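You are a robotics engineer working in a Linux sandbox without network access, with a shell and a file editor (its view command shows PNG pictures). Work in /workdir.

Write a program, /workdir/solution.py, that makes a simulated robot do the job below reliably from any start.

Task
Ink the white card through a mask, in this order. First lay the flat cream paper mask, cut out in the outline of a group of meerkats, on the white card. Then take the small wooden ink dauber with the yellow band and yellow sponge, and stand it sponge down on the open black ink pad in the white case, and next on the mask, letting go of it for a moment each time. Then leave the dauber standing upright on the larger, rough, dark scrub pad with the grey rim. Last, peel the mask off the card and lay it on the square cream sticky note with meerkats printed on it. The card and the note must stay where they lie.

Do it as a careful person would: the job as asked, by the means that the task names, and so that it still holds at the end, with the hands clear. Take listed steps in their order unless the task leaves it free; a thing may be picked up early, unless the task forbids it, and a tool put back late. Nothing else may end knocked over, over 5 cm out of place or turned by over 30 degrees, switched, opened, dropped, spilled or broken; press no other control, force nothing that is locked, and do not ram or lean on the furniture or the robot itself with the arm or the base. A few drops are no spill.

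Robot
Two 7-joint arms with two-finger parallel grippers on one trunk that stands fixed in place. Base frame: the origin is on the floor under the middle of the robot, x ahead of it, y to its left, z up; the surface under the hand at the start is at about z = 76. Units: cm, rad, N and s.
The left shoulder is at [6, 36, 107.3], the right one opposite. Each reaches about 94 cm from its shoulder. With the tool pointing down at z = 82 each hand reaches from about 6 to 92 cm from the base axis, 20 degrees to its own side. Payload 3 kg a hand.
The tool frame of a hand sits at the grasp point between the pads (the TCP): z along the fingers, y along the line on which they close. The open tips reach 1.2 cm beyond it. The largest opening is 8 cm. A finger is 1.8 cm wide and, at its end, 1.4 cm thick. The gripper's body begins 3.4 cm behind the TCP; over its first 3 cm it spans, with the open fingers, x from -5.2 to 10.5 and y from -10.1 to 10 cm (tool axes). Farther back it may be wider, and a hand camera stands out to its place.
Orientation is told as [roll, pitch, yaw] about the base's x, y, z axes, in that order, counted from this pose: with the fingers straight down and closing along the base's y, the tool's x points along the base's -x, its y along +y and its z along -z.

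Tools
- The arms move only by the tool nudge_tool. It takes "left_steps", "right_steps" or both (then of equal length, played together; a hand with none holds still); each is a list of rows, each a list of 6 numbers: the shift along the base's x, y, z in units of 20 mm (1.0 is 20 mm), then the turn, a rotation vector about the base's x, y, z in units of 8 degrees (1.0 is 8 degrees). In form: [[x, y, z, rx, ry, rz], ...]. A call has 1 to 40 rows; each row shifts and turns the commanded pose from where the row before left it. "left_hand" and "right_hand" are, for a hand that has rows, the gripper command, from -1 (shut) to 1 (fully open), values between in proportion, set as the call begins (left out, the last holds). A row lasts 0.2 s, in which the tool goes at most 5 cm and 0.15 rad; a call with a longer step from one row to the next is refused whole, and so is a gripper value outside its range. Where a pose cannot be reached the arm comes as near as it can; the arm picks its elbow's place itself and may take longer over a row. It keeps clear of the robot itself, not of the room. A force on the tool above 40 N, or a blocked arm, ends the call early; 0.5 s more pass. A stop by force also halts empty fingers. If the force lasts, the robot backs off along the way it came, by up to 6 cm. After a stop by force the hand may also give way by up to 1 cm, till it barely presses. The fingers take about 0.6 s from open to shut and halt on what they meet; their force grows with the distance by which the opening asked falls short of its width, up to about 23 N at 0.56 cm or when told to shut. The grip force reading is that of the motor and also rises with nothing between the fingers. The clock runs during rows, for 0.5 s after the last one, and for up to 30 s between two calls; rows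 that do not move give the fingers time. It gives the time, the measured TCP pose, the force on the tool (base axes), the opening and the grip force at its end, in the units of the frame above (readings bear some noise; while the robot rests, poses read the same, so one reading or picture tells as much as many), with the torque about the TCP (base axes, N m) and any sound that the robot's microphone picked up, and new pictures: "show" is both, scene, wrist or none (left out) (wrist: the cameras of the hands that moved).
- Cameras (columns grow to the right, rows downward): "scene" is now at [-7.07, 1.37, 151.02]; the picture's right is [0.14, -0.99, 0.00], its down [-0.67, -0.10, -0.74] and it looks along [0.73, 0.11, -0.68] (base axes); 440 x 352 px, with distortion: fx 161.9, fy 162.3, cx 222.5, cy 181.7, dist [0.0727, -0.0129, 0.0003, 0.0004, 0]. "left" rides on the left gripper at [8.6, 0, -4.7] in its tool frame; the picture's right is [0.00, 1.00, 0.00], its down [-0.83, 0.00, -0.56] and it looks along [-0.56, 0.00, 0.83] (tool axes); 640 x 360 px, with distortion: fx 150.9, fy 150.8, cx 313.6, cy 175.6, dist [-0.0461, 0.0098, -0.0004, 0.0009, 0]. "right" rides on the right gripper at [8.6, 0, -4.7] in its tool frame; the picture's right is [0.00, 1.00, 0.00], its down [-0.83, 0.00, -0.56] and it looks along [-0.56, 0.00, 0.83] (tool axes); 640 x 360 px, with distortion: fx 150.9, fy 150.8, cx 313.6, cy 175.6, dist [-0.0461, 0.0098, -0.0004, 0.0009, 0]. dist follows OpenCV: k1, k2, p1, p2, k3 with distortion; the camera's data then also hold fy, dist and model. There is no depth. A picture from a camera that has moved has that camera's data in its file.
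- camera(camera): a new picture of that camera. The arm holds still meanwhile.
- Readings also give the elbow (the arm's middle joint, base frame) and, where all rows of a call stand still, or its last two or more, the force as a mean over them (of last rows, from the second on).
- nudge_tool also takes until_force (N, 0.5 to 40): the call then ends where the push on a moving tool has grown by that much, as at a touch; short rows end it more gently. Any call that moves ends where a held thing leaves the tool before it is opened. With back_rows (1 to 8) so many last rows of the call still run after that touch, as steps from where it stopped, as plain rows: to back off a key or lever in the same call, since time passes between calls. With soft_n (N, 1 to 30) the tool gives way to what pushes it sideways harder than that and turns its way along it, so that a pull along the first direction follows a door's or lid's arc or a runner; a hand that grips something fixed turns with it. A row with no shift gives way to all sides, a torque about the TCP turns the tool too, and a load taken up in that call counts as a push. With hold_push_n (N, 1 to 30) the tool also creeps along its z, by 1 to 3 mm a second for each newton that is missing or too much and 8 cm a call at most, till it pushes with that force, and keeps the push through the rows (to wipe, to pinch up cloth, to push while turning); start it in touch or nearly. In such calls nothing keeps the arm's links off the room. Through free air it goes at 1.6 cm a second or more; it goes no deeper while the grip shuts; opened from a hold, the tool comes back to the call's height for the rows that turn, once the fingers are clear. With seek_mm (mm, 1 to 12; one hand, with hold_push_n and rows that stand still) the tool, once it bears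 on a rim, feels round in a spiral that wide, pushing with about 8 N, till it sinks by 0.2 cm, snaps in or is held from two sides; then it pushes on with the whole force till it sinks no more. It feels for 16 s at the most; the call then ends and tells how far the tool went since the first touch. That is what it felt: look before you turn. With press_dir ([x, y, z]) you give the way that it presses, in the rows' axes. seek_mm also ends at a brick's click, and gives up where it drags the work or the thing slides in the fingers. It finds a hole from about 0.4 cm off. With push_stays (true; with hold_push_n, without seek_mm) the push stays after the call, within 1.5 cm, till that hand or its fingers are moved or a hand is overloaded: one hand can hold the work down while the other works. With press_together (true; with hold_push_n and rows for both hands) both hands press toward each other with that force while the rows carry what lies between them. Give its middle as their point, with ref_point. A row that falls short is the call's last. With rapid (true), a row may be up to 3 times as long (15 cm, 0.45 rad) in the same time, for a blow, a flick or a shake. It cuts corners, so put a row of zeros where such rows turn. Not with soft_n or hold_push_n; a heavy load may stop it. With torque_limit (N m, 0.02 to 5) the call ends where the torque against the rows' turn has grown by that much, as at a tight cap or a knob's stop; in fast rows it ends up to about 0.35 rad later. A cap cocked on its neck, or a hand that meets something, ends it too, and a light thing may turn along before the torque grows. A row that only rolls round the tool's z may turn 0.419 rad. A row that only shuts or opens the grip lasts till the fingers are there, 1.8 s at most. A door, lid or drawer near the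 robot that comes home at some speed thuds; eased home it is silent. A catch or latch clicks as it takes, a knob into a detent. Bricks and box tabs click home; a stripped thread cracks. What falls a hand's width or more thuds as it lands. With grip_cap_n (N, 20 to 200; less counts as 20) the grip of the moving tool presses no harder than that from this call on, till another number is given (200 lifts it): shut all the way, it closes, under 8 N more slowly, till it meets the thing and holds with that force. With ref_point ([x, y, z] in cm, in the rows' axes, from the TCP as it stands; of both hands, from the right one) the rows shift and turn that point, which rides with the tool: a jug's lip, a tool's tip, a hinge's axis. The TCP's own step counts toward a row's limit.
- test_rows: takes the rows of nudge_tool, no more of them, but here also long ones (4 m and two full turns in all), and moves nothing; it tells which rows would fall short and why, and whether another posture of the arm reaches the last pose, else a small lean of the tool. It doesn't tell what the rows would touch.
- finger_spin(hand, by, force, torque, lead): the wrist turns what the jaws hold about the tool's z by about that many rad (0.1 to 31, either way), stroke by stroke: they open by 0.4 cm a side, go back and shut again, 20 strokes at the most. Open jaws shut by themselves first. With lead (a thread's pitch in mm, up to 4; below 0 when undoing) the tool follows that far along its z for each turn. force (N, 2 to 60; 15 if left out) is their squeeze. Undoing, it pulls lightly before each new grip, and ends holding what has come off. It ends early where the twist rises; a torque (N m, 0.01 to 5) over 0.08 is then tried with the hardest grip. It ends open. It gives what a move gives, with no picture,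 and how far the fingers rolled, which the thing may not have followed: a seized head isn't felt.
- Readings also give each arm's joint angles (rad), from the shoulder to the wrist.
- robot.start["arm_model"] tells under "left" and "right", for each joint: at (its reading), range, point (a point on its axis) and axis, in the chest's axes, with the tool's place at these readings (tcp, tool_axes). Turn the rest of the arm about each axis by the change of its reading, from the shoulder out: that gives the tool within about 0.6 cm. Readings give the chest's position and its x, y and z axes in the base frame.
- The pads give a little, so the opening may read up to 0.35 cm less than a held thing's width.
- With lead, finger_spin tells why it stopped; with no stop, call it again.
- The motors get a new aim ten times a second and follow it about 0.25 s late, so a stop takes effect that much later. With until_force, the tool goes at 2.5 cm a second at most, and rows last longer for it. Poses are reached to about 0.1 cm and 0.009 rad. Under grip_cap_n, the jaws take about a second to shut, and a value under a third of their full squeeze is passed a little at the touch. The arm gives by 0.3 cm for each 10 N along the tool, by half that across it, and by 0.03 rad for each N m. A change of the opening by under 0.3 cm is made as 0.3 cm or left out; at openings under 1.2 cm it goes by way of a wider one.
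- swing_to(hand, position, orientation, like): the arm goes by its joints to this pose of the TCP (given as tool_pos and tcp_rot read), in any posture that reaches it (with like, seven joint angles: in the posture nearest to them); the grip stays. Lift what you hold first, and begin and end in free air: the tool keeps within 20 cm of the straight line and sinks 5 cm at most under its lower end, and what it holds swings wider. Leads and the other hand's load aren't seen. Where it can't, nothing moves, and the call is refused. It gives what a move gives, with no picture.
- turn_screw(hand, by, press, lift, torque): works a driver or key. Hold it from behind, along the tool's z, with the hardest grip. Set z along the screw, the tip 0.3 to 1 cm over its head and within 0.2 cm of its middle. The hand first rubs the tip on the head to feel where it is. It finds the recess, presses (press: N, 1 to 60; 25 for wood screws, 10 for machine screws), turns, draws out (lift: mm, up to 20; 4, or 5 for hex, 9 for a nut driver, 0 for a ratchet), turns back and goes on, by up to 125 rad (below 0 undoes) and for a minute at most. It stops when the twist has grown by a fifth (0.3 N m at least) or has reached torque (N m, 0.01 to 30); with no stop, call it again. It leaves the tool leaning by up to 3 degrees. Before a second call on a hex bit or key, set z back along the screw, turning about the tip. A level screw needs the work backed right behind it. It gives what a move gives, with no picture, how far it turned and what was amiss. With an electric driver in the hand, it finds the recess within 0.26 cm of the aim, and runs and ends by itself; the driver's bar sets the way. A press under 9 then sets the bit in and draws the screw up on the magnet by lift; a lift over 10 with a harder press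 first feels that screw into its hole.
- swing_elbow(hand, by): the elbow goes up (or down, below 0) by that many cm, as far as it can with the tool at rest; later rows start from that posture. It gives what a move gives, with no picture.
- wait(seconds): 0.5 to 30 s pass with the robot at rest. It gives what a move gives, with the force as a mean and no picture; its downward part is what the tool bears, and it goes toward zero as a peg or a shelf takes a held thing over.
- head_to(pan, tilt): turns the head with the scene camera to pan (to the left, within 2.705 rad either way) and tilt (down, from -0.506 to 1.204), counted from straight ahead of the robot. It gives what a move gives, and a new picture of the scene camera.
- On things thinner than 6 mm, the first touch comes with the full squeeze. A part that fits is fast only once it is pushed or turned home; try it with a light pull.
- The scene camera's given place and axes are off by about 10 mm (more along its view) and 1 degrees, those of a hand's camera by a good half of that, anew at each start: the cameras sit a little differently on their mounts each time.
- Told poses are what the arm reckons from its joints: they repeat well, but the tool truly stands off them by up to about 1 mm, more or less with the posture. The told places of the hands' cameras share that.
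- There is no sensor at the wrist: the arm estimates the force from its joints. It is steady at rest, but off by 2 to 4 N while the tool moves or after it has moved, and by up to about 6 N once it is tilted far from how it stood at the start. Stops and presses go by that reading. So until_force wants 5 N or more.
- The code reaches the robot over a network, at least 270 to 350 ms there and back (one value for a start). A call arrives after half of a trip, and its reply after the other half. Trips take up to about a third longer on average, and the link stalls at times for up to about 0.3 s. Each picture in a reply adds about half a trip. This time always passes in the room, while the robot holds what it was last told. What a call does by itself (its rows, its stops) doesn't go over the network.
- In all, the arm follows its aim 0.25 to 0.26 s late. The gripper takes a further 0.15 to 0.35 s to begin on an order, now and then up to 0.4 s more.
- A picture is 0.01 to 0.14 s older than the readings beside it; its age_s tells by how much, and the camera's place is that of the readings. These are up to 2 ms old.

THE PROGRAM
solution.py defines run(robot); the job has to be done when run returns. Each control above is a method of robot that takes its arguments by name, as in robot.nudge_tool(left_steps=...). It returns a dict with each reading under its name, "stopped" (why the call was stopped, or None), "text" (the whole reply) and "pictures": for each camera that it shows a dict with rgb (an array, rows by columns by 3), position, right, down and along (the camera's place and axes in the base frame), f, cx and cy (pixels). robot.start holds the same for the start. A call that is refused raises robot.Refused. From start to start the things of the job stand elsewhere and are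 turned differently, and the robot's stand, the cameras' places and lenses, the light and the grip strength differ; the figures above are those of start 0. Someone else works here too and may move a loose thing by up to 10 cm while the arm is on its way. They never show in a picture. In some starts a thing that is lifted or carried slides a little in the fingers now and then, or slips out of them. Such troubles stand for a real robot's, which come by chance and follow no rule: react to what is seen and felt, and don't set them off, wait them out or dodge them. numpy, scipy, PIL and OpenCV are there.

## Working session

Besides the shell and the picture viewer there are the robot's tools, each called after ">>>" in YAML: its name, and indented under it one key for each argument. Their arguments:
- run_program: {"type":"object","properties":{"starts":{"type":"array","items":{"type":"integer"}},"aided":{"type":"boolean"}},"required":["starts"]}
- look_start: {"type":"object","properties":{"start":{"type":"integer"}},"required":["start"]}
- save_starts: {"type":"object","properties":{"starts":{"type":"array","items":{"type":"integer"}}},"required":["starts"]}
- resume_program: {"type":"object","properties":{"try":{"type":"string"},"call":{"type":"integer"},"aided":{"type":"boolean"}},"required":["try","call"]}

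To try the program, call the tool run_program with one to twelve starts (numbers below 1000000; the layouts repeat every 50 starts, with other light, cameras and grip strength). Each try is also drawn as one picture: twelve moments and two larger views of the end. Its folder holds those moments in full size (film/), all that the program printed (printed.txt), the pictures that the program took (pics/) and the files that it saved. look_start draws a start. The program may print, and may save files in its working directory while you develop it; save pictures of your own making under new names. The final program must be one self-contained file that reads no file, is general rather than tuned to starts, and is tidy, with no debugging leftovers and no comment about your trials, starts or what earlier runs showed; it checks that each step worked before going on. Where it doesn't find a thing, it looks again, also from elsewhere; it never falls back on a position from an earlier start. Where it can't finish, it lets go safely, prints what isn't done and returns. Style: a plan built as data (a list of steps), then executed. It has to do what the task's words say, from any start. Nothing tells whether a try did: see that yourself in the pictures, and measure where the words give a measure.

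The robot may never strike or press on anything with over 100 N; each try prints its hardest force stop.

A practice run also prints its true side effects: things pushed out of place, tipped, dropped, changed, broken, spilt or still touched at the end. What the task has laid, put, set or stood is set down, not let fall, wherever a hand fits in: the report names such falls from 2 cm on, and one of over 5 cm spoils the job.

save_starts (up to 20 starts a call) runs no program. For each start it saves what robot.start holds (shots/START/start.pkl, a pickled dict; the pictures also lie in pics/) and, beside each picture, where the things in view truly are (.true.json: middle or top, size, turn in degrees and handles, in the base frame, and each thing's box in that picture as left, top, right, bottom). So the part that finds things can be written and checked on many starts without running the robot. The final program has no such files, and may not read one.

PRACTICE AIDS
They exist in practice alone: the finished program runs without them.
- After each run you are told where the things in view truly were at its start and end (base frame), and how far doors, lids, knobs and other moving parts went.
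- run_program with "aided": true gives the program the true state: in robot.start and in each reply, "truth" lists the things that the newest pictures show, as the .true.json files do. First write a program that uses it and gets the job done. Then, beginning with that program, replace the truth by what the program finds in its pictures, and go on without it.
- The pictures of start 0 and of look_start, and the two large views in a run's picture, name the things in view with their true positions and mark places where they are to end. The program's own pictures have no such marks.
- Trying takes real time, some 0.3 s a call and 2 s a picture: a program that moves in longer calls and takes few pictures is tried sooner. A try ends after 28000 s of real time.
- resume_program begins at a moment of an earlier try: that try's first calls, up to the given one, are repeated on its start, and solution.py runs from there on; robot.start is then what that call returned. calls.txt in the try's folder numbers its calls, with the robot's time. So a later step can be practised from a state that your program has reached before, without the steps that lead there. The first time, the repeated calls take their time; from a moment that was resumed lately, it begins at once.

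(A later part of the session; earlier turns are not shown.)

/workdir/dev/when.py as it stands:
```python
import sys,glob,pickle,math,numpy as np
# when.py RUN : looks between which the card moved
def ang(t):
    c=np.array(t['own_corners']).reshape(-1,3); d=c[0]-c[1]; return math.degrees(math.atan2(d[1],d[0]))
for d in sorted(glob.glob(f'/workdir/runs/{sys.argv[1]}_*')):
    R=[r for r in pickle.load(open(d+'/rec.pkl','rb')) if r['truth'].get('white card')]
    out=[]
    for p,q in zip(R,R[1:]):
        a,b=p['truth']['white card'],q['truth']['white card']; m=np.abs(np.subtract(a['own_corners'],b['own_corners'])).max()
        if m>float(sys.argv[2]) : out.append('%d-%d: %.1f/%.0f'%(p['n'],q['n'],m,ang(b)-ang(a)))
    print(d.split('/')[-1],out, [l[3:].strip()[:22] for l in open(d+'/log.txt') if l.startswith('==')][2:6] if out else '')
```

>>> run_program:
  starts: [117,115]
  aided: true

```text
start 117: the program ran to its end; ended at 1525 s after 699 calls; force stops 0; side effects: none; picture: runs/096_start117/film.png
truly, at the start (base frame, cm): flat meerkat mask middle [41.4, 5.0, 76.0], its own corners [[40.0, 8.4, 76.0], [40.0, 1.6, 76.0], [43.9, 3.8, 76.0], [44.1, 4.9, 76.0]], 100% lying open; white stamped card middle [55.9, 10.5, 76.3], its own corners [[50.8, 16.9, 76.3], [50.8, 4.2, 76.3], [61.0, 4.2, 76.3], [61.0, 16.9, 76.3]], 100% lying open; yellow ink dauber middle [29.0, -28.8, 78.5], turned 145.0 degrees; black ink pad middle [69.3, -11.2, 77.7], turned -84.0 degrees; stamp scrub pad middle [33.2, 36.9, 76.7], turned -49.0 degrees; stamped sticky note middle [53.8, -4.3, 76.5], its own corners [[50.0, -0.5, 76.3], [50.0, -8.1, 76.3], [57.6, -8.1, 76.8], [57.5, -0.5, 76.8]], 100% lying open; lid of the red ink pad middle [64.7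, -40.0, 77.7], turned to -0.0 degrees (shut 0.0, open 170.0); red ink pad middle [65.0, -40.0, 76.7], turned -90.0 degrees; ink pad lid middle [69.3, -11.2, 76.7], turned -84.0 degrees; cream card middle [51.5, -41.0, 76.0], its own corners [[47.5, -36.0, 76.0], [48.1, -46.4, 76.0], [55.5, -46.1, 76.0], [54.9, -35.6, 76.0]], 100% lying open; wooden sun stamp middle [82.5, -37.0, 77.2], turned -86.0 degrees; meerkat stamp middle [69.1, 14.4, 78.3], turned -87.0 degrees; birthday cling stamp middle [87.5, -18.0, 76.2], turned -88.0 degrees; wooden tree stamp middle [82.5, -44.8, 77.2], turned -96.0 degrees; lid of the blue ink pad middle [64.7, -55.0, 77.7], turned to -0.0 degrees (shut 0.0, open 170.0); grid paper pad middle [61.7, 2.9, 76.1], turned -90.0 degrees
truly, at the end (base frame, cm): flat meerkat mask middle [54.6, 9.2, 76.4], its own corners [[53.7, 12.8, 76.4], [52.7, 6.1, 76.4], [56.3, 7.7, 76.9], [56.5, 8.8, 77.0]], 100% lying open; white stamped card middle [55.9, 11.3, 76.3], its own corners [[51.9, 18.4, 76.3], [49.9, 5.8, 76.3], [59.9, 4.2, 76.3], [61.9, 16.8, 76.3]], 100% lying open; yellow ink dauber middle [54.3, 8.7, 78.9], turned 64.0 degrees; black ink pad middle [69.4, -11.2, 77.7], turned -84.0 degrees; stamp scrub pad middle [33.2, 36.9, 76.7], turned -49.0 degrees; stamped sticky note middle [53.8, -4.3, 76.5], its own corners [[50.0, -0.5, 76.3], [50.1, -8.1, 76.3], [57.6, -8.1, 76.8], [57.6, -0.5, 76.8]], 100% lying open; cream card middle [51.5, -41.0, 76.0], its own corners [[47.5, -36.0, 76.0], [48.1, -46.4, 76.0], [55.5, -46.1, 76.0], [54.9, -35.6, 76.0]], 100% lying open; blue card middle [51.0, -55.0, 76.0], its own corners [[47.7, -49.5, 76.0], [46.9, -60.0, 76.0], [54.3, -60.5, 76.0], [55.0, -50.0, 76.0]], 100% lying open; lid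 of the red ink pad middle [64.7, -40.0, 77.7], turned to -0.0 degrees (shut 0.0, open 170.0); red ink pad middle [65.0, -40.0, 76.7], turned -90.0 degrees; lid of the blue ink pad middle [64.7, -55.0, 77.7], turned to -0.0 degrees (shut 0.0, open 170.0); blue ink pad middle [65.0, -55.0, 76.7], turned -90.0 degrees; blue cap middle [71.0, 48.0, 77.6], turned -90.0 degrees; blue ink cube middle [71.0, 48.0, 76.8], turned -90.0 degrees; red cap middle [69.0, 55.0, 77.6], turned -90.0 degrees; disc magnet middle [51.3, 68.6, 77.4], turned -90.0 degrees
truly, parts that move: lid of the red ink pad turns from 0 (shut) to 170 (open) degrees: -0 at the start, -0 to -0 on the way, -0 at the end; lid of the blue ink pad turns from 0 (shut) to 170 (open) degrees: -0 at the start, -0 to -0 on the way, -0 at the end

start 115: the program ran to its end; ended at 1435 s after 668 calls; force stops 0; side effects: none; picture: runs/096_start115/film.png
truly, at the start (base frame, cm): flat meerkat mask middle [41.4, -5.0, 76.0], its own corners [[40.0, -1.6, 76.0], [40.0, -8.4, 76.0], [43.9, -6.2, 76.0], [44.1, -5.1, 76.0]], 100% lying open; white stamped card middle [55.9, 0.5, 76.3], its own corners [[50.8, 6.9, 76.3], [50.8, -5.8, 76.3], [61.0, -5.8, 76.3], [61.0, 6.9, 76.3]], 100% lying open; yellow ink dauber middle [38.6, -39.5, 78.5], turned -46.0 degrees; black ink pad middle [69.3, -21.2, 77.7], turned -84.0 degrees; stamp scrub pad middle [44.2, 29.9, 76.7], turned 103.0 degrees; stamped sticky note middle [53.8, -14.3, 76.5], its own corners [[50.0, -10.5, 76.3], [50.0, -18.1, 76.3], [57.6, -18.1, 76.8], [57.5, -10.5, 76.8]], 100% lying open; meerkat stamp middle [69.1, 4.4, 78.3], turned -87.0 degrees; large acrylic block middle [69.8, 3.9, 77.1], turned -86.0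 degrees; grid paper pad middle [61.7, -7.1, 76.1], turned -90.0 degrees; small acrylic block middle [87.0, 15.0, 76.8], turned -95.0 degrees; long acrylic block middle [88.0, 1.0, 76.8], turned -87.0 degrees; ink pad lid middle [69.3, -21.2, 76.7], turned -84.0 degrees; cream card middle [51.5, -51.0, 76.0], its own corners [[47.5, -46.0, 76.0], [48.1, -56.4, 76.0], [55.5, -56.1, 76.0], [54.9, -45.6, 76.0]], 100% lying open; blue cap middle [71.0, 38.0, 77.6], turned -90.0 degrees; blue ink cube middle [71.0, 38.0, 76.8], turned -90.0 degrees; lid of the red ink pad middle [64.7, -50.0, 77.7], turned to -0.0 degrees (shut 0.0, open 170.0)
truly, at the end (base frame, cm): flat meerkat mask middle [55.3, -1.7, 76.4], its own corners [[53.8, 1.6, 76.4], [54.0, -5.1, 76.4], [57.2, -2.9, 77.0], [57.2, -1.8, 77.0]], 100% lying open; white stamped card middle [56.3, 0.4, 76.3], its own corners [[51.4, 6.8, 76.3], [51.1, -5.9, 76.3], [61.3, -6.1, 76.3], [61.5, 6.6, 76.3]], 100% lying open; yellow ink dauber middle [55.0, -2.1, 78.9], turned -62.0 degrees; black ink pad middle [69.5, -21.3, 77.7], turned -84.0 degrees; stamp scrub pad middle [44.2, 29.9, 76.7], turned 103.0 degrees; stamped sticky note middle [53.9, -14.4, 76.5], its own corners [[50.1, -10.6, 76.3], [50.2, -18.2, 76.3], [57.7, -18.2, 76.8], [57.7, -10.6, 76.8]], 100% lying open; cream card middle [51.5, -51.0, 76.0], its own corners [[47.5, -46.0, 76.0], [48.1, -56.4, 76.0], [55.5, -56.1, 76.0], [54.9, -45.6, 76.0]], 100% lying open; disc magnet middle [51.3, 58.6, 77.4], turned -90.0 degrees; disc magnet middle [54.0, 58.6, 77.4], turned -90.0 degrees; lid of the red ink pad middle [64.7, -50.0, 77.7], turned to -0.0 degrees (shut 0.0, open 170.0); red ink pad middle [65.0, -50.0, 76.7], turned -90.0 degrees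; red cap middle [69.0, 45.0, 77.6], turned -90.0 degrees; red ink cube middle [69.0, 45.0, 76.8], turned -90.0 degrees; blue cap middle [71.0, 38.0, 77.6], turned -90.0 degrees; blue ink cube middle [71.0, 38.0, 76.8], turned -90.0 degrees; blue card middle [51.0, -65.0, 76.0], its own corners [[47.7, -59.5, 76.0], [46.9, -70.0, 76.0], [54.3, -70.5, 76.0], [55.0, -60.0, 76.0]], 100% lying open
truly, parts that move: lid of the red ink pad turns from 0 (shut) to 170 (open) degrees: -0 at the start, -0 to -0 on the way, -0 at the end; lid of the blue ink pad turns from 0 (shut) to 170 (open) degrees: -0 at the start, -0 to -0 on the way, -0 at the end
```

```bash
cd /workdir; for d in runs/096*; do echo $d; grep -h '^P ' $d/log.txt; done; python3 dev/when.py 096 0.35 | cut -c1-200
```

```text
runs/096_start115
P wide 2.8 m0.09/0.28 0.0 0.0 0.1 0.0 h0 t0
P one 2.8  0.0 0.0 0.1 0.1 h-0 t0
P wide 4.0 m-0.07/-0.03 0.1 0.0 0.0 0.0 h0 t2
P one 4.0  0.0 0.1 0.1 0.1 h-0 t1
P wide 2.95 m0.02/0.10 0.1 0.0 0.1 0.1 h0 t0
P one 2.95  0.1 0.1 0.1 0.0 h-0 t0
P wide 2.8 m0.03/0.04 0.1 0.0 0.0 0.1 h-1 t0
P one 2.8  0.1 0.1 0.1 0.0 h-1 t0
P wide 4.0 m0.17/0.35 0.1 0.0 0.0 0.0 h-1 t0
P one 4.0  0.1 0.0 0.1 0.1 h-1 t2
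P wide 2.95 m-0.07/0.05 0.1 0.1 0.1 0.1 h-1 t0
P one 2.95  0.1 0.1 0.0 0.0 h-1 t0
runs/096_start117
P wide 2.8 m0.08/0.13 0.1 0.1 0.1 0.0 h0 t0
P one 2.8  0.1 0.1 0.1 0.1 h0 t0
P wide 4.0 m0.31/0.40 0.1 0.0 0.0 0.0 h0 t4
P one 4.0  0.4 1.1 6.0 0.1 h31 t1
P wide 2.95 m0.05/0.08 0.1 0.1 0.1 0.1 h31 t0
P one 2.95  0.8 0.3 0.3 0.1 h25 t0
P wide 2.8 m0.16/0.09 8.5 0.1 0.1 0.1 h-9 t0
P one 2.8  0.1 0.1 0.1 0.0 h-8 t0
P wide 4.0 m0.10/0.17 0.1 0.0 0.1 0.1 h-8 t3
P one 4.0  0.4 0.1 0.0 0.1 h-7 t4
P wide 2.95 m0.16/0.27 0.1 0.1 0.0 0.1 h-7 t0
P one 2.95  0.2 0.1 0.2 0.1 h-9 t0
096_start115 [] 
096_start117 ['282-288: 1.0/5', '288-294: 5.8/24', '369-380: 0.8/-3', '410-418: 1.1/1', '418-432: 7.6/-35'] ['83 stand the dauber on', '120 go', '167 go', '214 go']
```

```bash
cd /workdir; ls; ls src dev; wc -l src/*.py; cat src/a_head.py
```

```text
dev
layouts.txt
pics
runs
shots
solution.py
src
src_v1
src_v2
src_v3
src_v4
src_v5
src_v6
src_v7
start0
tl.py
dev:
c1.py
cb.py
cov.py
data.py
drift.py
e1.py
e10.py
e11.py
e12.py
e13.py
e14.py
e15.py
e16.py
e17.py
e18.py
e2.py
e3.py
e4.py
e5.py
e6.py
e7.py
e8.py
e9.py
ed.py
end.py
expo.py
f1.py
f2.py
f3.py
fd.py
from.sh
g1.py
g2.py
g3.py
g4.py
g5.py
geo.py
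hang.py
ink.py
inkoff.py
j.py
last.sh
lg.sh
lib.py
mk.sh
mont.py
moved.py
mv2.py
nb.py
q6.py
rr.py
sat.py
slips.py
sm.sh
t1.py
t10.py
t11.py
t12.py
t2.py
t3.py
t4.py
t5.py
t5r.py
t6.py
t7.py
t8.py
t9.py
tw.py
v0.py
vt.py
when.py
x.py

src:
a_head.py
b_vision.py
c_hand.py
d_job.py
mk.sh
y_pin.py
y_probe.py
y_rim.py
y_tw.py
z_dev.py
  127 src/a_head.py
  290 src/b_vision.py
  181 src/c_hand.py
  506 src/d_job.py
   57 src/y_pin.py
   25 src/y_probe.py
   36 src/y_rim.py
   21 src/y_tw.py
   56 src/z_dev.py
 1299 total
"""Ink a card through a paper mask with a two-armed robot.

Lengths are in cm, angles in rad, all in the robot's base frame. Things are found with the hand
cameras, whose mounts are first corrected against the fingertips. The mask is handled by its
faces only: a fingertip turns up the tall meerkat's head, and that tab is pinched.
"""
import collections
import contextlib
import itertools
import math
from dataclasses import dataclass, replace

import cv2
import numpy as np
from scipy import ndimage, optimize
from scipy.spatial.transform import Rotation

TABLE = 76.0
PAPER = TABLE + 0.33            # top of the card and the note, which lie on the grid pad
FINGER_TIP = 1.18               # how far the fingertips reach beyond the tool's centre point
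CRUISE = TABLE + 8.2            # hand height at which even a held thing clears the others
# Distances from the shoulder's axis with the fingers down: the least, an easy one, the most.
CRAMPED, ROOMY, REACH = 29.0, 35.0, 79.0
UP = np.array([0.0, 0.0, 1.0])
FINGERS_DOWN = np.diag([-1.0, 1.0, -1.0])

# The mask's outline about its middle; x runs from the straight base to the tall meerkat's head.
MASK_OUTLINE = np.array([
    (-1.4, -3.38), (-0.9, -3.33), (-0.39, -2.82), (0.6, -2.61), (0.78, -2.4), (0.81, -1.95),
    (0.63, -1.8), (0.24, -1.95), (-0.57, -1.83), (-0.6, -1.44), (-0.21, -1.0), (0.51, -0.87),
    (1.29, -1.14), (1.68, -0.84), (2.04, -0.84), (2.55, -1.05), (2.8, -0.45), (2.67, -0.09),
    (2.4, -0.14), (1.41, 0.09), (1.23, 0.27), (1.23, 0.84), (0.72, 0.84), (0.42, 1.02),
    (0.27, 1.32), (0.24, 1.8), (0.57, 2.28), (0.45, 2.97), (0.21, 3.03), (-0.15, 2.61),
    (-0.48, 2.55), (-0.66, 3.09), (-0.96, 3.39), (-1.4, 3.34)])
MASK_BASE, HEAD_TIP, HEAD_Y = -1.4, 2.75, -0.5
INK_SPOT = (-0.3, -0.35)        # on the mask, with the sponge's rim reaching through to the card
CARD_SPOT = (-0.7, -1.2)        # on the card, leaving the other hand room to hold its corner
CARD_CORNER = (5.0, 5.9)
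NOTE_FLAT = -1.1                # the middle of the note's flat part; its far end curls up

# The dauber from its sponge up: height, radius and yellowness.
DAUBER_PROFILE = np.array([
    (0.0, 0.9, 1.0), (0.1, 0.97, 1.0), (0.62, 0.97, 1.0), (0.68, 1.02, 0.5), (1.1, 1.0, 0.5),
    (1.6, 0.6, 0.5), (2.8, 0.58, 0.5), (3.95, 0.87, 0.5), (4.0, 0.89, 1.0), (4.6, 0.86, 1.0),
    (4.65, 0.8, 0.5), (5.0, 0.45, 0.5)])
DAUBER_MIDDLE, DAUBER_BAND, DAUBER_RADIUS = 2.5, 4.3, 0.95
WAIST_GRIP, KNOB_GRIP = 2.95, 4.0       # heights of the grasp above the sponge


@dataclass(frozen=True)
class Patch:
    """A rectangle that stands out from its surroundings in one layer of a picture."""
    name: str
    size: tuple
    z: float
    layer: str
    contrast: float
    rim: tuple = (0.5, 0.5)     # how far the whole thing reaches beyond the rectangle


CARD = Patch("white card", (10.2, 12.7), PAPER, "light", 0.045)
NOTE = Patch("sticky note", (7.6, 7.6), PAPER, "blue", -0.055)
INK_PAD = Patch("ink pad", (9.0, 6.5), TABLE + 2.6, "light", -1.0, (0.7, 1.3))
SCRUB_PAD = Patch("scrub pad", (14.0, 9.5), TABLE + 1.4, "light", -0.8)
PATCHES = {patch.name: patch for patch in (CARD, NOTE, INK_PAD, SCRUB_PAD)}
PAPERS = (CARD.name, NOTE.name)
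MASK, DAUBER, SPARE_SPOT = "mask", "dauber", "spare spot"


class Setback(Exception):
    """An attempt did not work out; the step may be tried again, at a cost in patience."""
    cost = 1


class Impasse(Setback):
    """A whole search, or a whole series of grips, has come to nothing."""
    cost = 4


class Refusal(Setback):
    """The robot would not, or could not, make a move."""


class Slip(Setback):
    """What a hand held has left its fingers, about over `point`."""

    def __init__(self, thing, point):
        super().__init__(f"the {thing} slipped out of the fingers")
        self.thing, self.point = thing, point


def turn(angle):
    return Rotation.from_euler("z", angle).as_matrix()


def wrap(angle, middle=0.0, period=2 * math.pi):
    return (angle - middle + period / 2) % period - period / 2 + middle


@dataclass
class Place:
    """Where a thing lies or stands, and how well the picture bore that out."""
    at: np.ndarray
    heading: float = 0.0
    score: float = 1.0
    fallen: bool = False
    slope: float = 0.0          # how far a dauber is off lying level, or off standing upright

    def point(self, x, y, z=0.0):
        """Base-frame points from coordinates in the thing's own frame."""
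        return self.at + np.stack(np.broadcast_arrays(x, y, z), -1) @ turn(self.heading).T

    def along(self, length):
        """The point that far up a dauber from its foot or, if fallen, from under its middle."""
        rise = self.slope if self.fallen else math.pi / 2 - self.slope
        return self.point(length * math.cos(rise), 0, length * math.sin(rise))

    def reversed(self):
        return replace(self, heading=self.heading + math.pi, slope=-self.slope)

    def own(self, point):
        return (np.asarray(point) - self.at) @ turn(self.heading)

    def distance(self, other):
        return float(np.linalg.norm(self.at[:2] - other.at[:2]))
```

```bash
cd /workdir; cat src/c_hand.py
```

```text
# ---------------------------------------------------------------- moving

def facing(yaw, lean=0.0):
    """The tool with its fingers down, turned by `yaw` and leaning over to its camera's side."""
    return turn(yaw) @ FINGERS_DOWN @ Rotation.from_euler("y", -lean).as_matrix()


class Hand:
    """One arm with its gripper and its camera."""

    def __init__(self, robot, side):
        self.robot, self.side, self.reply = robot, side, robot.start
        self.outward = 1 if side == "left" else -1
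        self.yaw = -self.outward * math.pi / 2      # at work the camera looks in from outside
        self.mount = self.wood = self.load = None

    @property
    def at(self):
        return np.array(self.reply[self.side + "_tool_pos"], float)

    @property
    def tool(self):
        angles = self.reply[self.side + "_tcp_rot"]
        return Rotation.from_euler("xyz", angles).as_matrix() @ FINGERS_DOWN

    @property
    def opening(self):
        return float(self.reply[self.side + "_gripper_width"])

    def yaw_of(self, tool):
        """A tool's yaw, counted within the one full turn that the wrist allows."""
        return wrap(math.atan2(-tool[0, 1], tool[1, 1]), -self.outward * math.pi / 3)

    def look(self):
        self.play([np.zeros(3)], show="wrist")
        picture = self.reply["pictures"][self.side]
        return View(picture, self.at, self.tool, self.opening, self.mount)

    def bearing(self, point):
        """A point's distance and direction from the shoulder's axis."""
        x, y = point[0] - 6.0, point[1] - 36.0 * self.outward
        return math.hypot(x, y), math.atan2(y, x)

    def within_reach(self, point, least=0.0):
        """The nearest point that is neither too far from the shoulder nor nearer than `least`."""
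        distance, direction = self.bearing(point)
        return point + (np.clip(distance, least, REACH) - distance) * turn(direction)[:, 0]

    def may_lean(self, place):
        """Whether the hand can lean along a place's heading without its wrist flipping over."""
        distance, direction = self.bearing(place.at)
        return -math.cos(place.heading - direction) < (distance - 32) / 20

    def stance(self, point, lean=0.0):
        """The tool for work at a point; near the shoulder a lean puts the wrist beyond it."""
        if not lean:
            return facing(self.yaw)
        distance, direction = self.bearing(point)
        return facing(direction if distance < ROOMY else -self.yaw, lean)

    def command(self, control, **options):
        """Call a control that moves this arm, and heed a slip or a stop that was not asked for."""
        try:
            self.reply = control(**options)
        except self.robot.Refused as refusal:
            raise Refusal(f"a move was refused: {refusal}") from refusal
        stop = self.reply["stopped"] or ""
        if self.load and "left the tool" in stop or self.load == DAUBER and self.opening < 0.8:
            thing, self.load = self.load, None
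            raise Slip(thing, np.append(self.at[:2], TABLE))
        if stop and "until_force" not in options:
            raise Setback(f"the {self.side} hand was {stop}")

    def play(self, shifts, spin=(0, 0, 0), opening=None, **options):
        """Run one row for each shift, sharing out the rotation vector `spin` among them."""
        share = np.asarray(spin) / len(shifts) / math.radians(8)
        options[self.side + "_steps"] = [[*map(float, np.asarray(shift) / 2), *map(float, share)]
                                         for shift in shifts]
        if opening is not None:
            options[self.side + "_hand"] = opening / 4 - 1
        self.command(self.robot.nudge_tool, **options)

    def is_at(self, point, tool, within):
        askew = Rotation.from_matrix(tool @ self.tool.T).magnitude()
        return np.linalg.norm(point - self.at) < within and askew < 0.1

    def move(self, to, tool=None, opening=None, pace=4.0, within=0.3):
        """Go straight to a pose, at most `pace` cm a row; tells whether the hand got there."""
        tool = self.tool if tool is None else tool
        for share in (1.0, 0.7, 0.7):
            shift = share * (to - self.at)
            spin = share * Rotation.from_matrix(tool @ self.tool.T).as_rotvec()
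            rows = math.ceil(max(np.linalg.norm(shift) / pace, np.linalg.norm(spin) / 0.13, 2))
            rows = min(rows, 40)
            self.play([shift / rows] * rows, spin, opening)
            if self.is_at(to, tool, within):
                return True
        return False

    def rise(self, height):
        if self.at[2] < height - 0.3:
            self.move(np.append(self.at[:2], height), pace=1.5, within=1.0)

    def untwist(self):
        """Go back to the plain posture if work near the shoulder has twisted elbow or wrist."""
        joints = np.abs(self.reply[self.side + "_joint angles"])
        if joints[2] < 0.7 and joints[4] < 2.0:
            return
        self.rise(CRUISE + (3 if self.load else 7))
        shoulder = -self.outward * self.bearing(self.at)[1]
        wrist = shoulder + self.outward * self.yaw_of(self.tool)
        with contextlib.suppress(Refusal):
            self.command(self.robot.swing_to, hand=self.side, position=self.at.tolist(),
                         orientation=self.reply[self.side + "_tcp_rot"],
                         like=[shoulder, 0.0, 0.0, 2.4, 0.0, 0.8, wrist])

    def travel(self, to, tool, opening=None):
        """Go to a pose over the top of everything on the table, turning only where the arm has
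        room for it; tells whether the hand got there."""
        self.rise(CRUISE)
        over = np.append(to[:2], max(to[2], CRUISE))
        start, end = self.within_reach(self.at, ROOMY), self.within_reach(over, ROOMY)
        first, last = self.yaw_of(self.tool), self.yaw_of(tool)
        shares = np.linspace(0, 1, math.ceil(abs(last - first) / 2.0) + 1)[1:-1]
        turning = [(start + share * (end - start), facing(first + share * (last - first)))
                   for share in shares]
        for point, pose in [(start, self.tool), *turning, (end, tool), (over, tool)]:
            if not self.is_at(point, pose, 1.0):
                self.move(point, pose, opening, 2.5 if self.load else 4.0, within=1.0)
            if point is start:
                self.untwist()
        return self.is_at(over, tool, 1.0) and (
            to[2] >= CRUISE or self.move(to, tool, opening, pace=1.5))

    def arrive(self, to, tool, opening=None):
        if not self.travel(to, tool, opening):
            raise Refusal(f"the {self.side} hand does not reach {np.round(to, 1)}")

    def grip(self, *openings, force=200):
        for opening in openings:
            self.play([np.zeros(3)] * 4, opening=opening, grip_cap_n=force)

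    def clasp(self, opening):
        """Shut by way of an opening; should the fingers wedge, the arm gives way and they go on."""
        self.grip(opening)
        try:
            self.grip(0.0)
        except Setback:
            self.grip(0.0)

    def release(self, *openings):
        self.load = None
        self.grip(*openings)

    def touch(self, depth, ease=0.0, pace=0.125):
        """Sink until something is felt, then ease off upward."""
        rows = min(math.ceil(depth / pace), 38)
        self.play([-depth / rows * UP] * rows + [np.zeros(3)] * 2, until_force=5)
        if not self.reply["stopped"]:
            raise Setback(f"the {self.side} hand felt nothing under it")
        if ease:
            self.play([ease / 2 * UP] * 2)

    def feel_toward(self, point):
        """Go down to a point, or as far as the way is free."""
        self.play([(point - self.at) / 10] * 10, until_force=8)
        if self.reply["stopped"]:
            self.play([0.1 * UP] * 2)

    def press(self, force, rows, stays=False):
        """For some rows, creep down to a push of this force and keep it up."""
        self.play([np.zeros(3)] * rows, hold_push_n=force, press_dir=[0, 0, -1], push_stays=stays)

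    def look_from(self, point, yaw):
        self.travel(self.within_reach(np.array(point, float), CRAMPED), facing(yaw))
        return self.look()

    def park(self):
        self.travel(np.array([42, 38 * self.outward, 100]), facing(0))
```

```bash
cd /workdir; cat src/d_job.py
```

```text
# ---------------------------------------------------------------- the job

# Close looks at a thing: how far beyond it, to its side and above it the hand stands, and the
# camera's quarter turns inward.
FLAT_LOOKS = ((3, 0, 7.5, 1), (3, 0, 11.5, 1), (3, 3, 9, 1), (2, -3, 10, 1), (3, 0, 7.5, 1))
DAUBER_LOOKS = ((0, 0, 8.5, 1), (4, 2, 10, 1), (2, 0, 10, 0), (1, -3, 11, 1), (4, 3, 13, 0))
# Where a hand searches: x, y counted outward, z and the quarter turns.
OVERVIEW = ((62, 16, 100, 0), (38, 22, 100, 0), (34, -2, 98, 0), (31, 12, 102, 1), (35, 28, 102, 1),
            (36, 44, 100, 1), (50, 38, 100, 0), (74, 20, 96, 0), (60, -12, 98, 0))
LOW_SWEEP = tuple((x, y, 91, 1) for x in (62, 48, 74) for y in (4, 16, -10, 28))
SEARCH_SHIFTS = ((0, 0, 0), (5, -6, 0), (-3, -3, 3), (3, 0, 5))     # one for each new search
# Grips on an awkwardly fallen dauber: how far toward its upper end and to its side, the turn in
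# degrees from closing across it, and the opening.
AWKWARD_GRIPS = ((1.7, 0, 0, 3.4), (0, 0, 90, 6.6), (-1.7, 0, 0, 3.4),
                 *((0, aside, skew, 6.6) for skew in (90, 70, 110) for aside in (0.6, -0.6)),
                 *((along, aside, 0, 3.4) for along in (1.7, -1.7) for aside in (0.4, -0.4)))
# Tries at the mask: how much of its head has to be turned up, how far a fingertip bites in if it
# isn't, the fingertips' gap above the ground, and the least opening that shows a sound pinch.
MASK_GRIPS = ((0.25, 0.12, 0.17, 0.05), (0.7, 0.2, 0.17, 0.05), (0.7, 0.05, 0.1, 0.05),
              (0.9, 0.3, 0.17, 0.03), (0.9, 0.15, 0.03, 0.0))
LEAN = 0.35                     # toward the camera, as far as that still clears the low things
BACK_LEAN = -0.7                # the other way, for work that is close to the shoulder


def mask_contrast(z):
    """The cream mask is bluer than the table's wood and less blue than paper."""
    return 0.2 if z < PAPER - 0.1 else -0.08


class Job:
    def __init__(self, robot):
        self.hand, self.helper = Hand(robot, "right"), Hand(robot, "left")
        self.paper_cameras = ["right", "left"]
        self.grasp = self.view = None
        self.seen, self.misses = {}, collections.Counter()

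    def use(self, side):
        """Work with this hand from now on, with the other out of its way."""
        if self.hand.side != side:
            self.hand, self.helper = self.helper, self.hand
        self.helper.park()
        if self.hand.mount is None:
            self.calibrate()

    def calibrate(self):
        """Find the camera's true mount from the fingertips, and the colour of the wood."""
        hand, mounts = self.hand, []
        for x, y, z in ((32, 12, 88), (38, 28, 88), (40, 0, 87), (38, 42, 90)):
            hand.travel(np.array([x, y * hand.outward, z]), facing(0))
            for opening in (8.0, 6.0, 4.0):
                hand.grip(opening)
                view = hand.look()
                mounts += [mount for mount in [find_mount(view)] if mount is not None]
            agreeing = [mount for mount in mounts
                        if np.linalg.norm((mount - np.median(mounts, 0))[:3]) < 0.15]
            if len(agreeing) >= 3:
                hand.mount = np.mean(agreeing, 0)
                hand.wood = float(np.median(view.layers["yellow"][:130]))
                return
        raise Setback(f"the {hand.side} camera does not show its fingertips clearly")

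    # ------------------------------------------------------------ finding things

    def lies_on(self, point, patch, margin):
        """Whether a point is at least `margin` inside a patch, as that was last seen."""
        inside = np.array(patch.size) / 2 - margin
        return patch.name in self.seen and all(abs(self.seen[patch.name].own(point)[:2]) < inside)

    def ground(self, point):
        """The height of what lies under a point."""
        return max((patch.z for patch in PATCHES.values()
                    if self.lies_on(point, patch, np.negative(patch.rim))), default=TABLE)

    def spot(self, name, view, around, radius):
        """The thing's place in this view, if it shows there well enough."""
        if name == MASK:
            places = [find_mask(view, z, mask_contrast(z), around, radius) for z in (TABLE, PAPER)]
            places, enough = [p for p in places if not self.lies_on(p.at, NOTE, 0)], 0.8
        elif name == DAUBER:
            places, enough = [find_dauber(view, self.hand.wood, self.ground, around, radius)], 0.82
        else:
            places, enough = [find_patch(view, PATCHES[name], around, radius)], 0.47
        return max((p for p in places if p.score >= enough), key=score_of, default=None)

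    def inspect(self, name, guess):
        """Look closely where the thing is thought to be, following it if it is near by."""
        hand = self.hand
        looks = list(DAUBER_LOOKS if name == DAUBER else FLAT_LOOKS)
        for _ in range(len(looks) + 2):
            beyond, aside, above, quarters = looks[0]
            stand = Place(guess.at, quarters * hand.yaw).point(beyond, aside * hand.outward, above)
            self.view = hand.look_from(stand, quarters * hand.yaw)
            place = self.spot(name, self.view, guess.at, 14)
            if place is None:
                looks.pop(0)
                if not looks:
                    break
            elif place.distance(guess) < 2.5:
                self.seen[name] = place
                return place
            guess = place or guess
        return None

    def guesses(self, name):
        """Places worth a close look: where the thing was last, then what a search turns up."""
        hand = self.hand
        if name in self.seen:
            yield self.seen[name]
        for *stand, quarters in LOW_SWEEP if name in PAPERS else OVERVIEW:
            x, y, z = np.add(stand, SEARCH_SHIFTS[self.misses[name] % len(SEARCH_SHIFTS)])
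            view = hand.look_from((x, y * hand.outward, z), quarters * hand.yaw)
            place = self.spot(name, view, hand.at, 1.2 * (z - TABLE) + 5)
            if place:
                yield place

    def search(self, name):
        return next(filter(None, (self.inspect(name, guess) for guess in self.guesses(name))), None)

    def search_paper(self, name):
        """White paper can dazzle a camera: the hand that fails at it gives way to the other."""
        worker = self.hand.side
        try:
            for side in tuple(self.paper_cameras):
                self.use(side)
                place = self.search(name)
                if place:
                    return place
                self.paper_cameras.reverse()
            return None
        finally:
            self.use(worker)

    def locate(self, name):
        place = self.search_paper(name) if name in PAPERS else self.search(name)
        if place is None:
            self.misses[name] += 1
            raise Impasse(f"the {name} is not to be seen")
        return place

    # ------------------------------------------------------------ the dauber

    def in_the_way(self, place):
        """Whether the hand would hit a dauber at this place when it handles the mask."""
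        x, y = self.seen[MASK].own(place.at)[:2]
        return -12.5 < x < 15 and -13.5 < y < 11.5

    def spare_spot(self):
        """A bare piece of table near the dauber, within easy reach and out of the way."""
        hand = self.hand
        spots = [Place(np.array([x, y * hand.outward, TABLE]))
                 for x in (32, 38, 44, 50) for y in range(-14, 41, 6)]
        for spot in sorted(spots, key=self.seen[DAUBER].distance):
            cramped = hand.bearing(spot.at)[0] < ROOMY + 3
            if cramped or self.in_the_way(spot) or self.ground(spot.at) > TABLE:
                continue
            view = hand.look_from(Place(spot.at, hand.yaw).point(3, 0, 11.5), hand.yaw)
            values, seen = view.sample("yellow", spot.point(*lattice(3.4, 3.4, 0.2)))
            if seen.all() and np.abs(ndimage.uniform_filter(values, 5) - hand.wood).max() < 0.09:
                return spot
        raise Setback("there is no free spot for the dauber")

    def back_lean(self, *places):
        """The lean with which the hand can work at all these places."""
        return BACK_LEAN * any(self.hand.bearing(place.at)[0] < CRAMPED for place in places)

    def hold(self, lean, height):
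        """Note how the dauber is held: by the hand's lean and height when it is to be put down."""
        self.hand.load, self.grasp = DAUBER, (lean, height)

    def set_down(self, foot, leeway=0.8, turned=0.0):
        """Press the dauber down firmly enough for ink to pass, and let go of it."""
        hand, (lean, height) = self.hand, self.grasp
        hand.arrive(foot + (height + 1.6) * UP, turn(turned) @ hand.stance(foot, lean))
        hand.touch(1.6 + leeway)
        hand.press(10, 16)
        self.leave_dauber(foot)

    def leave_dauber(self, foot):
        hand = self.hand
        hand.play([0.125 * UP] * 2)
        hand.release(hand.opening + 0.8, min(hand.opening + 3.2, 8.0))
        self.seen[DAUBER] = Place(foot)
        hand.move(hand.at - 3.0 * hand.tool[:, 2], pace=1.0)
        hand.rise(foot[2] + 8.5)

    def straddle(self, point, tool, opening, short=1.1):
        """Lower the open fingers round a fallen dauber; tells whether they got down beside it."""
        hand = self.hand
        if not hand.travel(point + 4.4 * UP, tool, opening):
            return False
        hand.touch(point[2] + 3.6 - TABLE, ease=0.2)
        return hand.at[2] - FINGER_TIP - 0.2 < point[2] + short

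    def aim_at(self, dauber, along, aside, skew, opening):
        """The point, the tool and the opening for one of the grips on a fallen dauber."""
        hand, lean = self.hand, self.back_lean(dauber)
        rising = dauber.reversed() if dauber.slope < 0 else dauber
        point = rising.along(along) + rising.point(0, aside) - rising.at
        easy = hand.yaw_of(hand.stance(point, lean))
        tool = facing(wrap(dauber.heading + math.radians(skew), easy, math.pi), lean)
        return point, tool, opening

    def obstruction(self, point, tool, opening):
        """How much of the open fingertips would come down on a pad that rises above the point."""
        x, y = (offsets.ravel() for offsets in lattice(1.2, 0.9, 0.3))
        frame = Place(point, self.hand.yaw_of(tool))
        tips = np.vstack([frame.point(x, y + side * (opening / 2 + 0.7)) for side in (-1, 1)])
        return sum(self.ground(tip) > point[2] + 0.7 for tip in tips)

    def free_dauber(self):
        """Lay a dauber that has fallen awkwardly on the bare table, pointing a handy way."""
        hand, spot, untried = self.hand, self.spare_spot(), list(AWKWARD_GRIPS)
        for short in (1.1, 1.1, 1.1, 1.1, 3.0, 3.0):
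            dauber = self.locate(DAUBER)
            if not dauber.fallen:
                return
            grip = min(untried, key=lambda grip: self.obstruction(*self.aim_at(dauber, *grip)))
            untried.remove(grip)
            point, tool, opening = self.aim_at(dauber, *grip)
            if not self.straddle(point, tool, opening, short):
                continue
            hand.clasp(opening - 0.8)
            if hand.opening > 0.9:
                lean = self.back_lean(dauber)
                self.hold(lean, hand.at[2] - dauber.at[2])
                swing = hand.yaw_of(hand.stance(spot.at, lean)) - hand.yaw_of(tool)
                handy = hand.may_lean(Place(spot.at, dauber.heading + swing))
                self.set_down(spot.at, turned=0.0 if handy else math.pi)
                return
        raise Impasse("the fingers do not get round the dauber")

    def take_fallen_dauber(self, dauber):
        """Grip the band from a lean; the sponge's end, should that be met instead, is thicker."""
        hand = self.hand
        if abs(dauber.slope) > 0.15 or not hand.may_lean(dauber):
            return False
        for way in (dauber, dauber.reversed()):
            band = way.along(DAUBER_BAND - DAUBER_MIDDLE + 0.25)
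            if not self.straddle(band, facing(way.heading + math.pi, LEAN), 3.6):
                break
            hand.clasp(2.6)
            if 1.4 < hand.opening < 1.93:
                self.hold(LEAN - math.pi / 2, DAUBER_BAND + 0.3)
                return True
            hand.grip(3.6)
        return False

    def take_standing_dauber(self, dauber, goal):
        """Grip the waist, where it cannot slide along; a leaning hand has to take the knob."""
        hand, lean = self.hand, self.back_lean(dauber, goal)
        grasp = dauber.along(KNOB_GRIP if lean else WAIST_GRIP)
        hand.arrive(np.append(grasp[:2], dauber.at[2] + 7.0), hand.stance(dauber.at, lean), 5.0)
        hand.grip(5.0)
        hand.feel_toward(grasp)
        height = hand.at[2] - dauber.at[2]
        if height < DAUBER_BAND + 0.2:
            hand.clasp(2.6)
        if not 1.0 < hand.opening < 2.4:
            hand.grip(5.0)
            raise Setback("the fingers missed the dauber")
        self.hold(lean, height)

    def take_dauber(self, goal):
        """Grip the dauber in such a way that it can be stood at the goal."""
        for _ in range(3):
            dauber = self.locate(DAUBER)
            if not dauber.fallen:
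                self.take_standing_dauber(dauber, goal)
            elif not self.take_fallen_dauber(dauber):
                self.free_dauber()
            if self.hand.load:
                return
        raise Setback("the fingers do not get hold of the fallen dauber")

    def stand_dauber(self, target):
        """Stand the dauber on a thing, let go of it and see that it stands there."""
        goal = self.spare_spot() if target == SPARE_SPOT else self.locate(target)
        self.take_dauber(goal)
        if target != SPARE_SPOT:
            goal = self.locate(target)
        foot = self.hand.within_reach(goal.point(*INK_SPOT) if target == MASK else goal.at)
        with self.card_held_down(foot):
            self.set_down(foot)
        if not self.stands_on(target, foot):
            raise Setback(f"the dauber does not stand on the {target}")

    def stands_on(self, target, foot=None):
        """Whether the dauber is seen upright well inside a pad, or else close to `foot`."""
        dauber = self.locate(DAUBER)
        if dauber.fallen or dauber.slope > 0.2:
            return False
        if target in PATCHES:
            self.locate(target)
            return self.lies_on(dauber.at, PATCHES[target], 1.5)
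        return dauber.distance(Place(foot)) < 1.3

    def keep_dauber_on(self, pad):
        if not self.stands_on(pad):
            self.stand_dauber(pad)

    # ------------------------------------------------------------ the mask

    @staticmethod
    def across(heading, dip=0.0):
        """The tool with its fingers closing along a heading; `dip` lowers the finger ahead."""
        dipped = Rotation.from_rotvec(dip * turn(heading)[:, 1]).as_matrix()
        return dipped @ facing(heading + math.pi / 2)

    def hover(self, mask):
        """The mask's exact place and its head's reach, from between the open fingers."""
        hand, contrast = self.hand, mask_contrast(mask.at[2])
        hand.move(mask.point(0.75, HEAD_Y, 4.0), self.across(mask.heading), 4.8, pace=1.5)
        view = hand.look()
        exact = fit_mask(view, contrast, mask)
        if exact.score < 0.8 or exact.distance(mask) > 1.5:
            raise Setback("the mask is not where it was seen")
        self.seen[MASK] = exact
        return exact, head_reach(view, contrast, exact)

    def raise_tab(self, mask, fold):
        """Catch the head's edge with the far fingertip, and sweep it up and back from `fold` on."""
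        hand = self.hand
        start = mask.point(HEAD_TIP + 0.4 - hand.opening / 2, HEAD_Y, FINGER_TIP + 0.55)
        hand.move(start, self.across(mask.heading, 0.008), pace=1.0, within=0.15)
        hand.touch(1.5)
        run_up = mask.own(hand.at)[0] + hand.opening / 2 - fold
        sweep = [(-run_up / 4, 0, 0)] * 4 + [(-0.08, 0, 0.05)] * 2 + [(-0.07, 0, 0.07)] * 4
        floor = hand.at[2]
        hand.play(np.array(sweep) @ turn(mask.heading).T)
        hand.play(np.array([(0.15, 0, 0)] * 2 + [(0, 0, 0.5)] * 2) @ turn(mask.heading).T)
        return floor

    def pinch_tab(self, mask, reach, height, least):
        """Pinch the tab by its faces; lets go again if the fingers have only nipped its tip."""
        hand, tool = self.hand, self.across(mask.heading)
        tab = mask.point(reach - 0.1, HEAD_Y)
        hand.move(np.append(tab[:2], height + 1.0), tool, opening=1.4, pace=1.0)
        hand.grip(1.4)
        hand.move(np.append(tab[:2], height), tool, pace=0.3, within=0.09)
        hand.grip(0.9)
        hand.grip(0.5, 0.0, 0.0, force=20)
        if hand.opening >= least:
            return True
        hand.grip(0.4, 1.4)
        hand.move(hand.at + UP, pace=0.5)
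        return False

    def peel(self, mask):
        """Peel the mask back over its base; tells whether it is gone from where it lay."""
        hand = self.hand
        hand.load = MASK
        pull = [(-0.07, 0, 0.1)] * 6 + [(-0.2, 0, 0.27)] * 12 + [(-0.1, 0, 0.3)] * 8
        hand.play(np.array(pull) @ turn(mask.heading).T)
        if fit_mask(hand.look(), mask_contrast(mask.at[2]), mask).score >= 0.75:
            hand.load = None
        return hand.load == MASK

    @contextlib.contextmanager
    def card_held_down(self, work):
        """The card slides at a touch: for work on it, the other hand leans far back and presses
        its corner down. That leaves room to work there, but none for a close look."""
        if not self.lies_on(work, CARD, 0):
            yield
            return
        hand, helper, card = self.hand, self.helper, self.seen[CARD.name]
        aside = card.point(-3, 9 * hand.outward, 8.5)
        hand.travel(aside, hand.tool)
        try:
            near_finger_low = Rotation.from_euler("y", -0.04).as_matrix()
            tool = near_finger_low @ facing(-helper.yaw, -0.83)
            helper.arrive(card.point(*CARD_CORNER, 2.5), tool, 1.2)
            helper.touch(1.8, pace=0.06)
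            helper.press(6, 6, stays=True)
            yield
        finally:
            try:
                hand.rise(CRUISE - 1)
                hand.move(aside, pace=2.0, within=1.0)
            finally:
                helper.park()

    def take_mask(self):
        hand, mask = self.hand, self.locate(MASK)
        floor = mask.at[2] + FINGER_TIP + 0.05
        with self.card_held_down(mask.at):
            hand.travel(mask.point(0.75, HEAD_Y, 4.0), self.across(mask.heading), 4.8)
            for tab, bite, gap, least in MASK_GRIPS:
                mask, reach = self.hover(mask)
                if HEAD_TIP - reach < tab:
                    floor = self.raise_tab(mask, min(HEAD_TIP - bite, reach + 0.08))
                    mask, reach = self.hover(mask)
                if HEAD_TIP - reach < 0.25:
                    continue
                if self.pinch_tab(mask, reach, floor + gap, least) and self.peel(mask):
                    return
        raise Impasse("the mask does not come up")

    def put_mask(self, goal):
        """Set the hanging mask's base down and swing the tab about it to just over the paper."""
        hand = self.hand
        angles, lengths = np.radians(np.linspace(53, 7.5, 13)), np.linspace(3.28, 3.48, 13)
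        arc = goal.point(MASK_BASE + lengths * np.cos(angles), HEAD_Y,
                         FINGER_TIP + lengths * np.sin(angles))
        hand.arrive(arc[0] + 1.5 * UP, self.across(goal.heading))
        hand.move(arc[0], pace=0.4, within=0.25)
        hand.play(np.diff(arc, axis=0))
        hand.release(0.4, 1.0, 3.0)
        self.seen[MASK] = goal

    def make_room(self):
        """Stand the dauber aside if it is in the way at the mask."""
        self.locate(MASK)
        if self.in_the_way(self.locate(DAUBER)):
            self.stand_dauber(SPARE_SPOT)

    def mask_to_card(self):
        self.locate(CARD.name)
        self.take_mask()
        card = self.locate(CARD.name)
        with self.card_held_down(card.at):
            self.put_mask(Place(card.point(*CARD_SPOT), card.heading))
        if not self.lies_on(self.locate(MASK).at, CARD, 3.0):
            raise Setback("the mask does not lie on the card")

    def ink_mask(self):
        """Take the dauber straight from the ink pad to the mask, which has to lie on the card."""
        self.keep_dauber_on(INK_PAD.name)
        self.locate(CARD.name)
        if not self.lies_on(self.locate(MASK).at, CARD, 2.0):
            self.mask_to_card()
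        self.stand_dauber(MASK)

    def mask_to_note(self):
        """The mask is the note's own colour, so it is its blot of ink that shows it there."""
        note = self.locate(NOTE.name)
        bare = shading(self.view, Place(note.point(NOTE_FLAT, 0), note.heading))
        self.locate(CARD.name)
        self.take_mask()
        note = self.locate(NOTE.name)
        goal = Place(note.point(NOTE_FLAT, 0), note.heading)
        self.put_mask(goal)
        self.locate(NOTE.name)
        if (shading(self.view, goal) - bare).max() < 0.1:
            raise Setback("the mask does not lie on the note")

    def let_go(self):
        """Put back what the hand still holds, or else put it straight down; then raise the hand."""
        hand = self.hand
        if hand.load == MASK:
            self.put_mask(self.seen[MASK])
        elif hand.load == DAUBER:
            try:
                self.set_down(self.seen[DAUBER].at, leeway=3.0)
            except Refusal:
                hand.touch(hand.at[2] - TABLE)
                self.leave_dauber(np.append(hand.at[:2], TABLE))
        hand.rise(CRUISE + 3)


@dataclass(frozen=True)
class Step:
    text: str
    side: str
    action: object
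    arguments: tuple = ()
    patience: int = 20


PLAN = [
    Step("make room round the mask", "right", Job.make_room),
    Step("lay the mask on the card", "right", Job.mask_to_card),
    Step("stand the dauber on the ink pad", "right", Job.stand_dauber, (INK_PAD.name,)),
    Step("stand the dauber on the mask", "right", Job.ink_mask),
    Step("leave the dauber on the scrub pad", "left", Job.stand_dauber, (SCRUB_PAD.name,)),
    Step("lay the mask on the sticky note", "right", Job.mask_to_note),
    Step("see that the dauber still stands", "left", Job.keep_dauber_on, (SCRUB_PAD.name,)),
]


def carry_out(job, step):
    patience = step.patience
    while patience > 0:
        try:
            job.let_go()
            job.use(step.side)
            step.action(job, *step.arguments)
            return True
        except Setback as setback:
            print(f"{step.text}: {setback}")
            patience -= setback.cost
            if isinstance(setback, Slip):
                job.seen[setback.thing] = Place(setback.point)
    with contextlib.suppress(Setback):
        job.let_go()
    return False


def run(robot):
    job = Job(robot)
    for number, step in enumerate(PLAN):
        if not carry_out(job, step):
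            print("Not done:", "; ".join(left.text for left in PLAN[number:]))
            break
    for hand in (job.hand, job.helper):
        with contextlib.suppress(Setback):
            hand.park()
```

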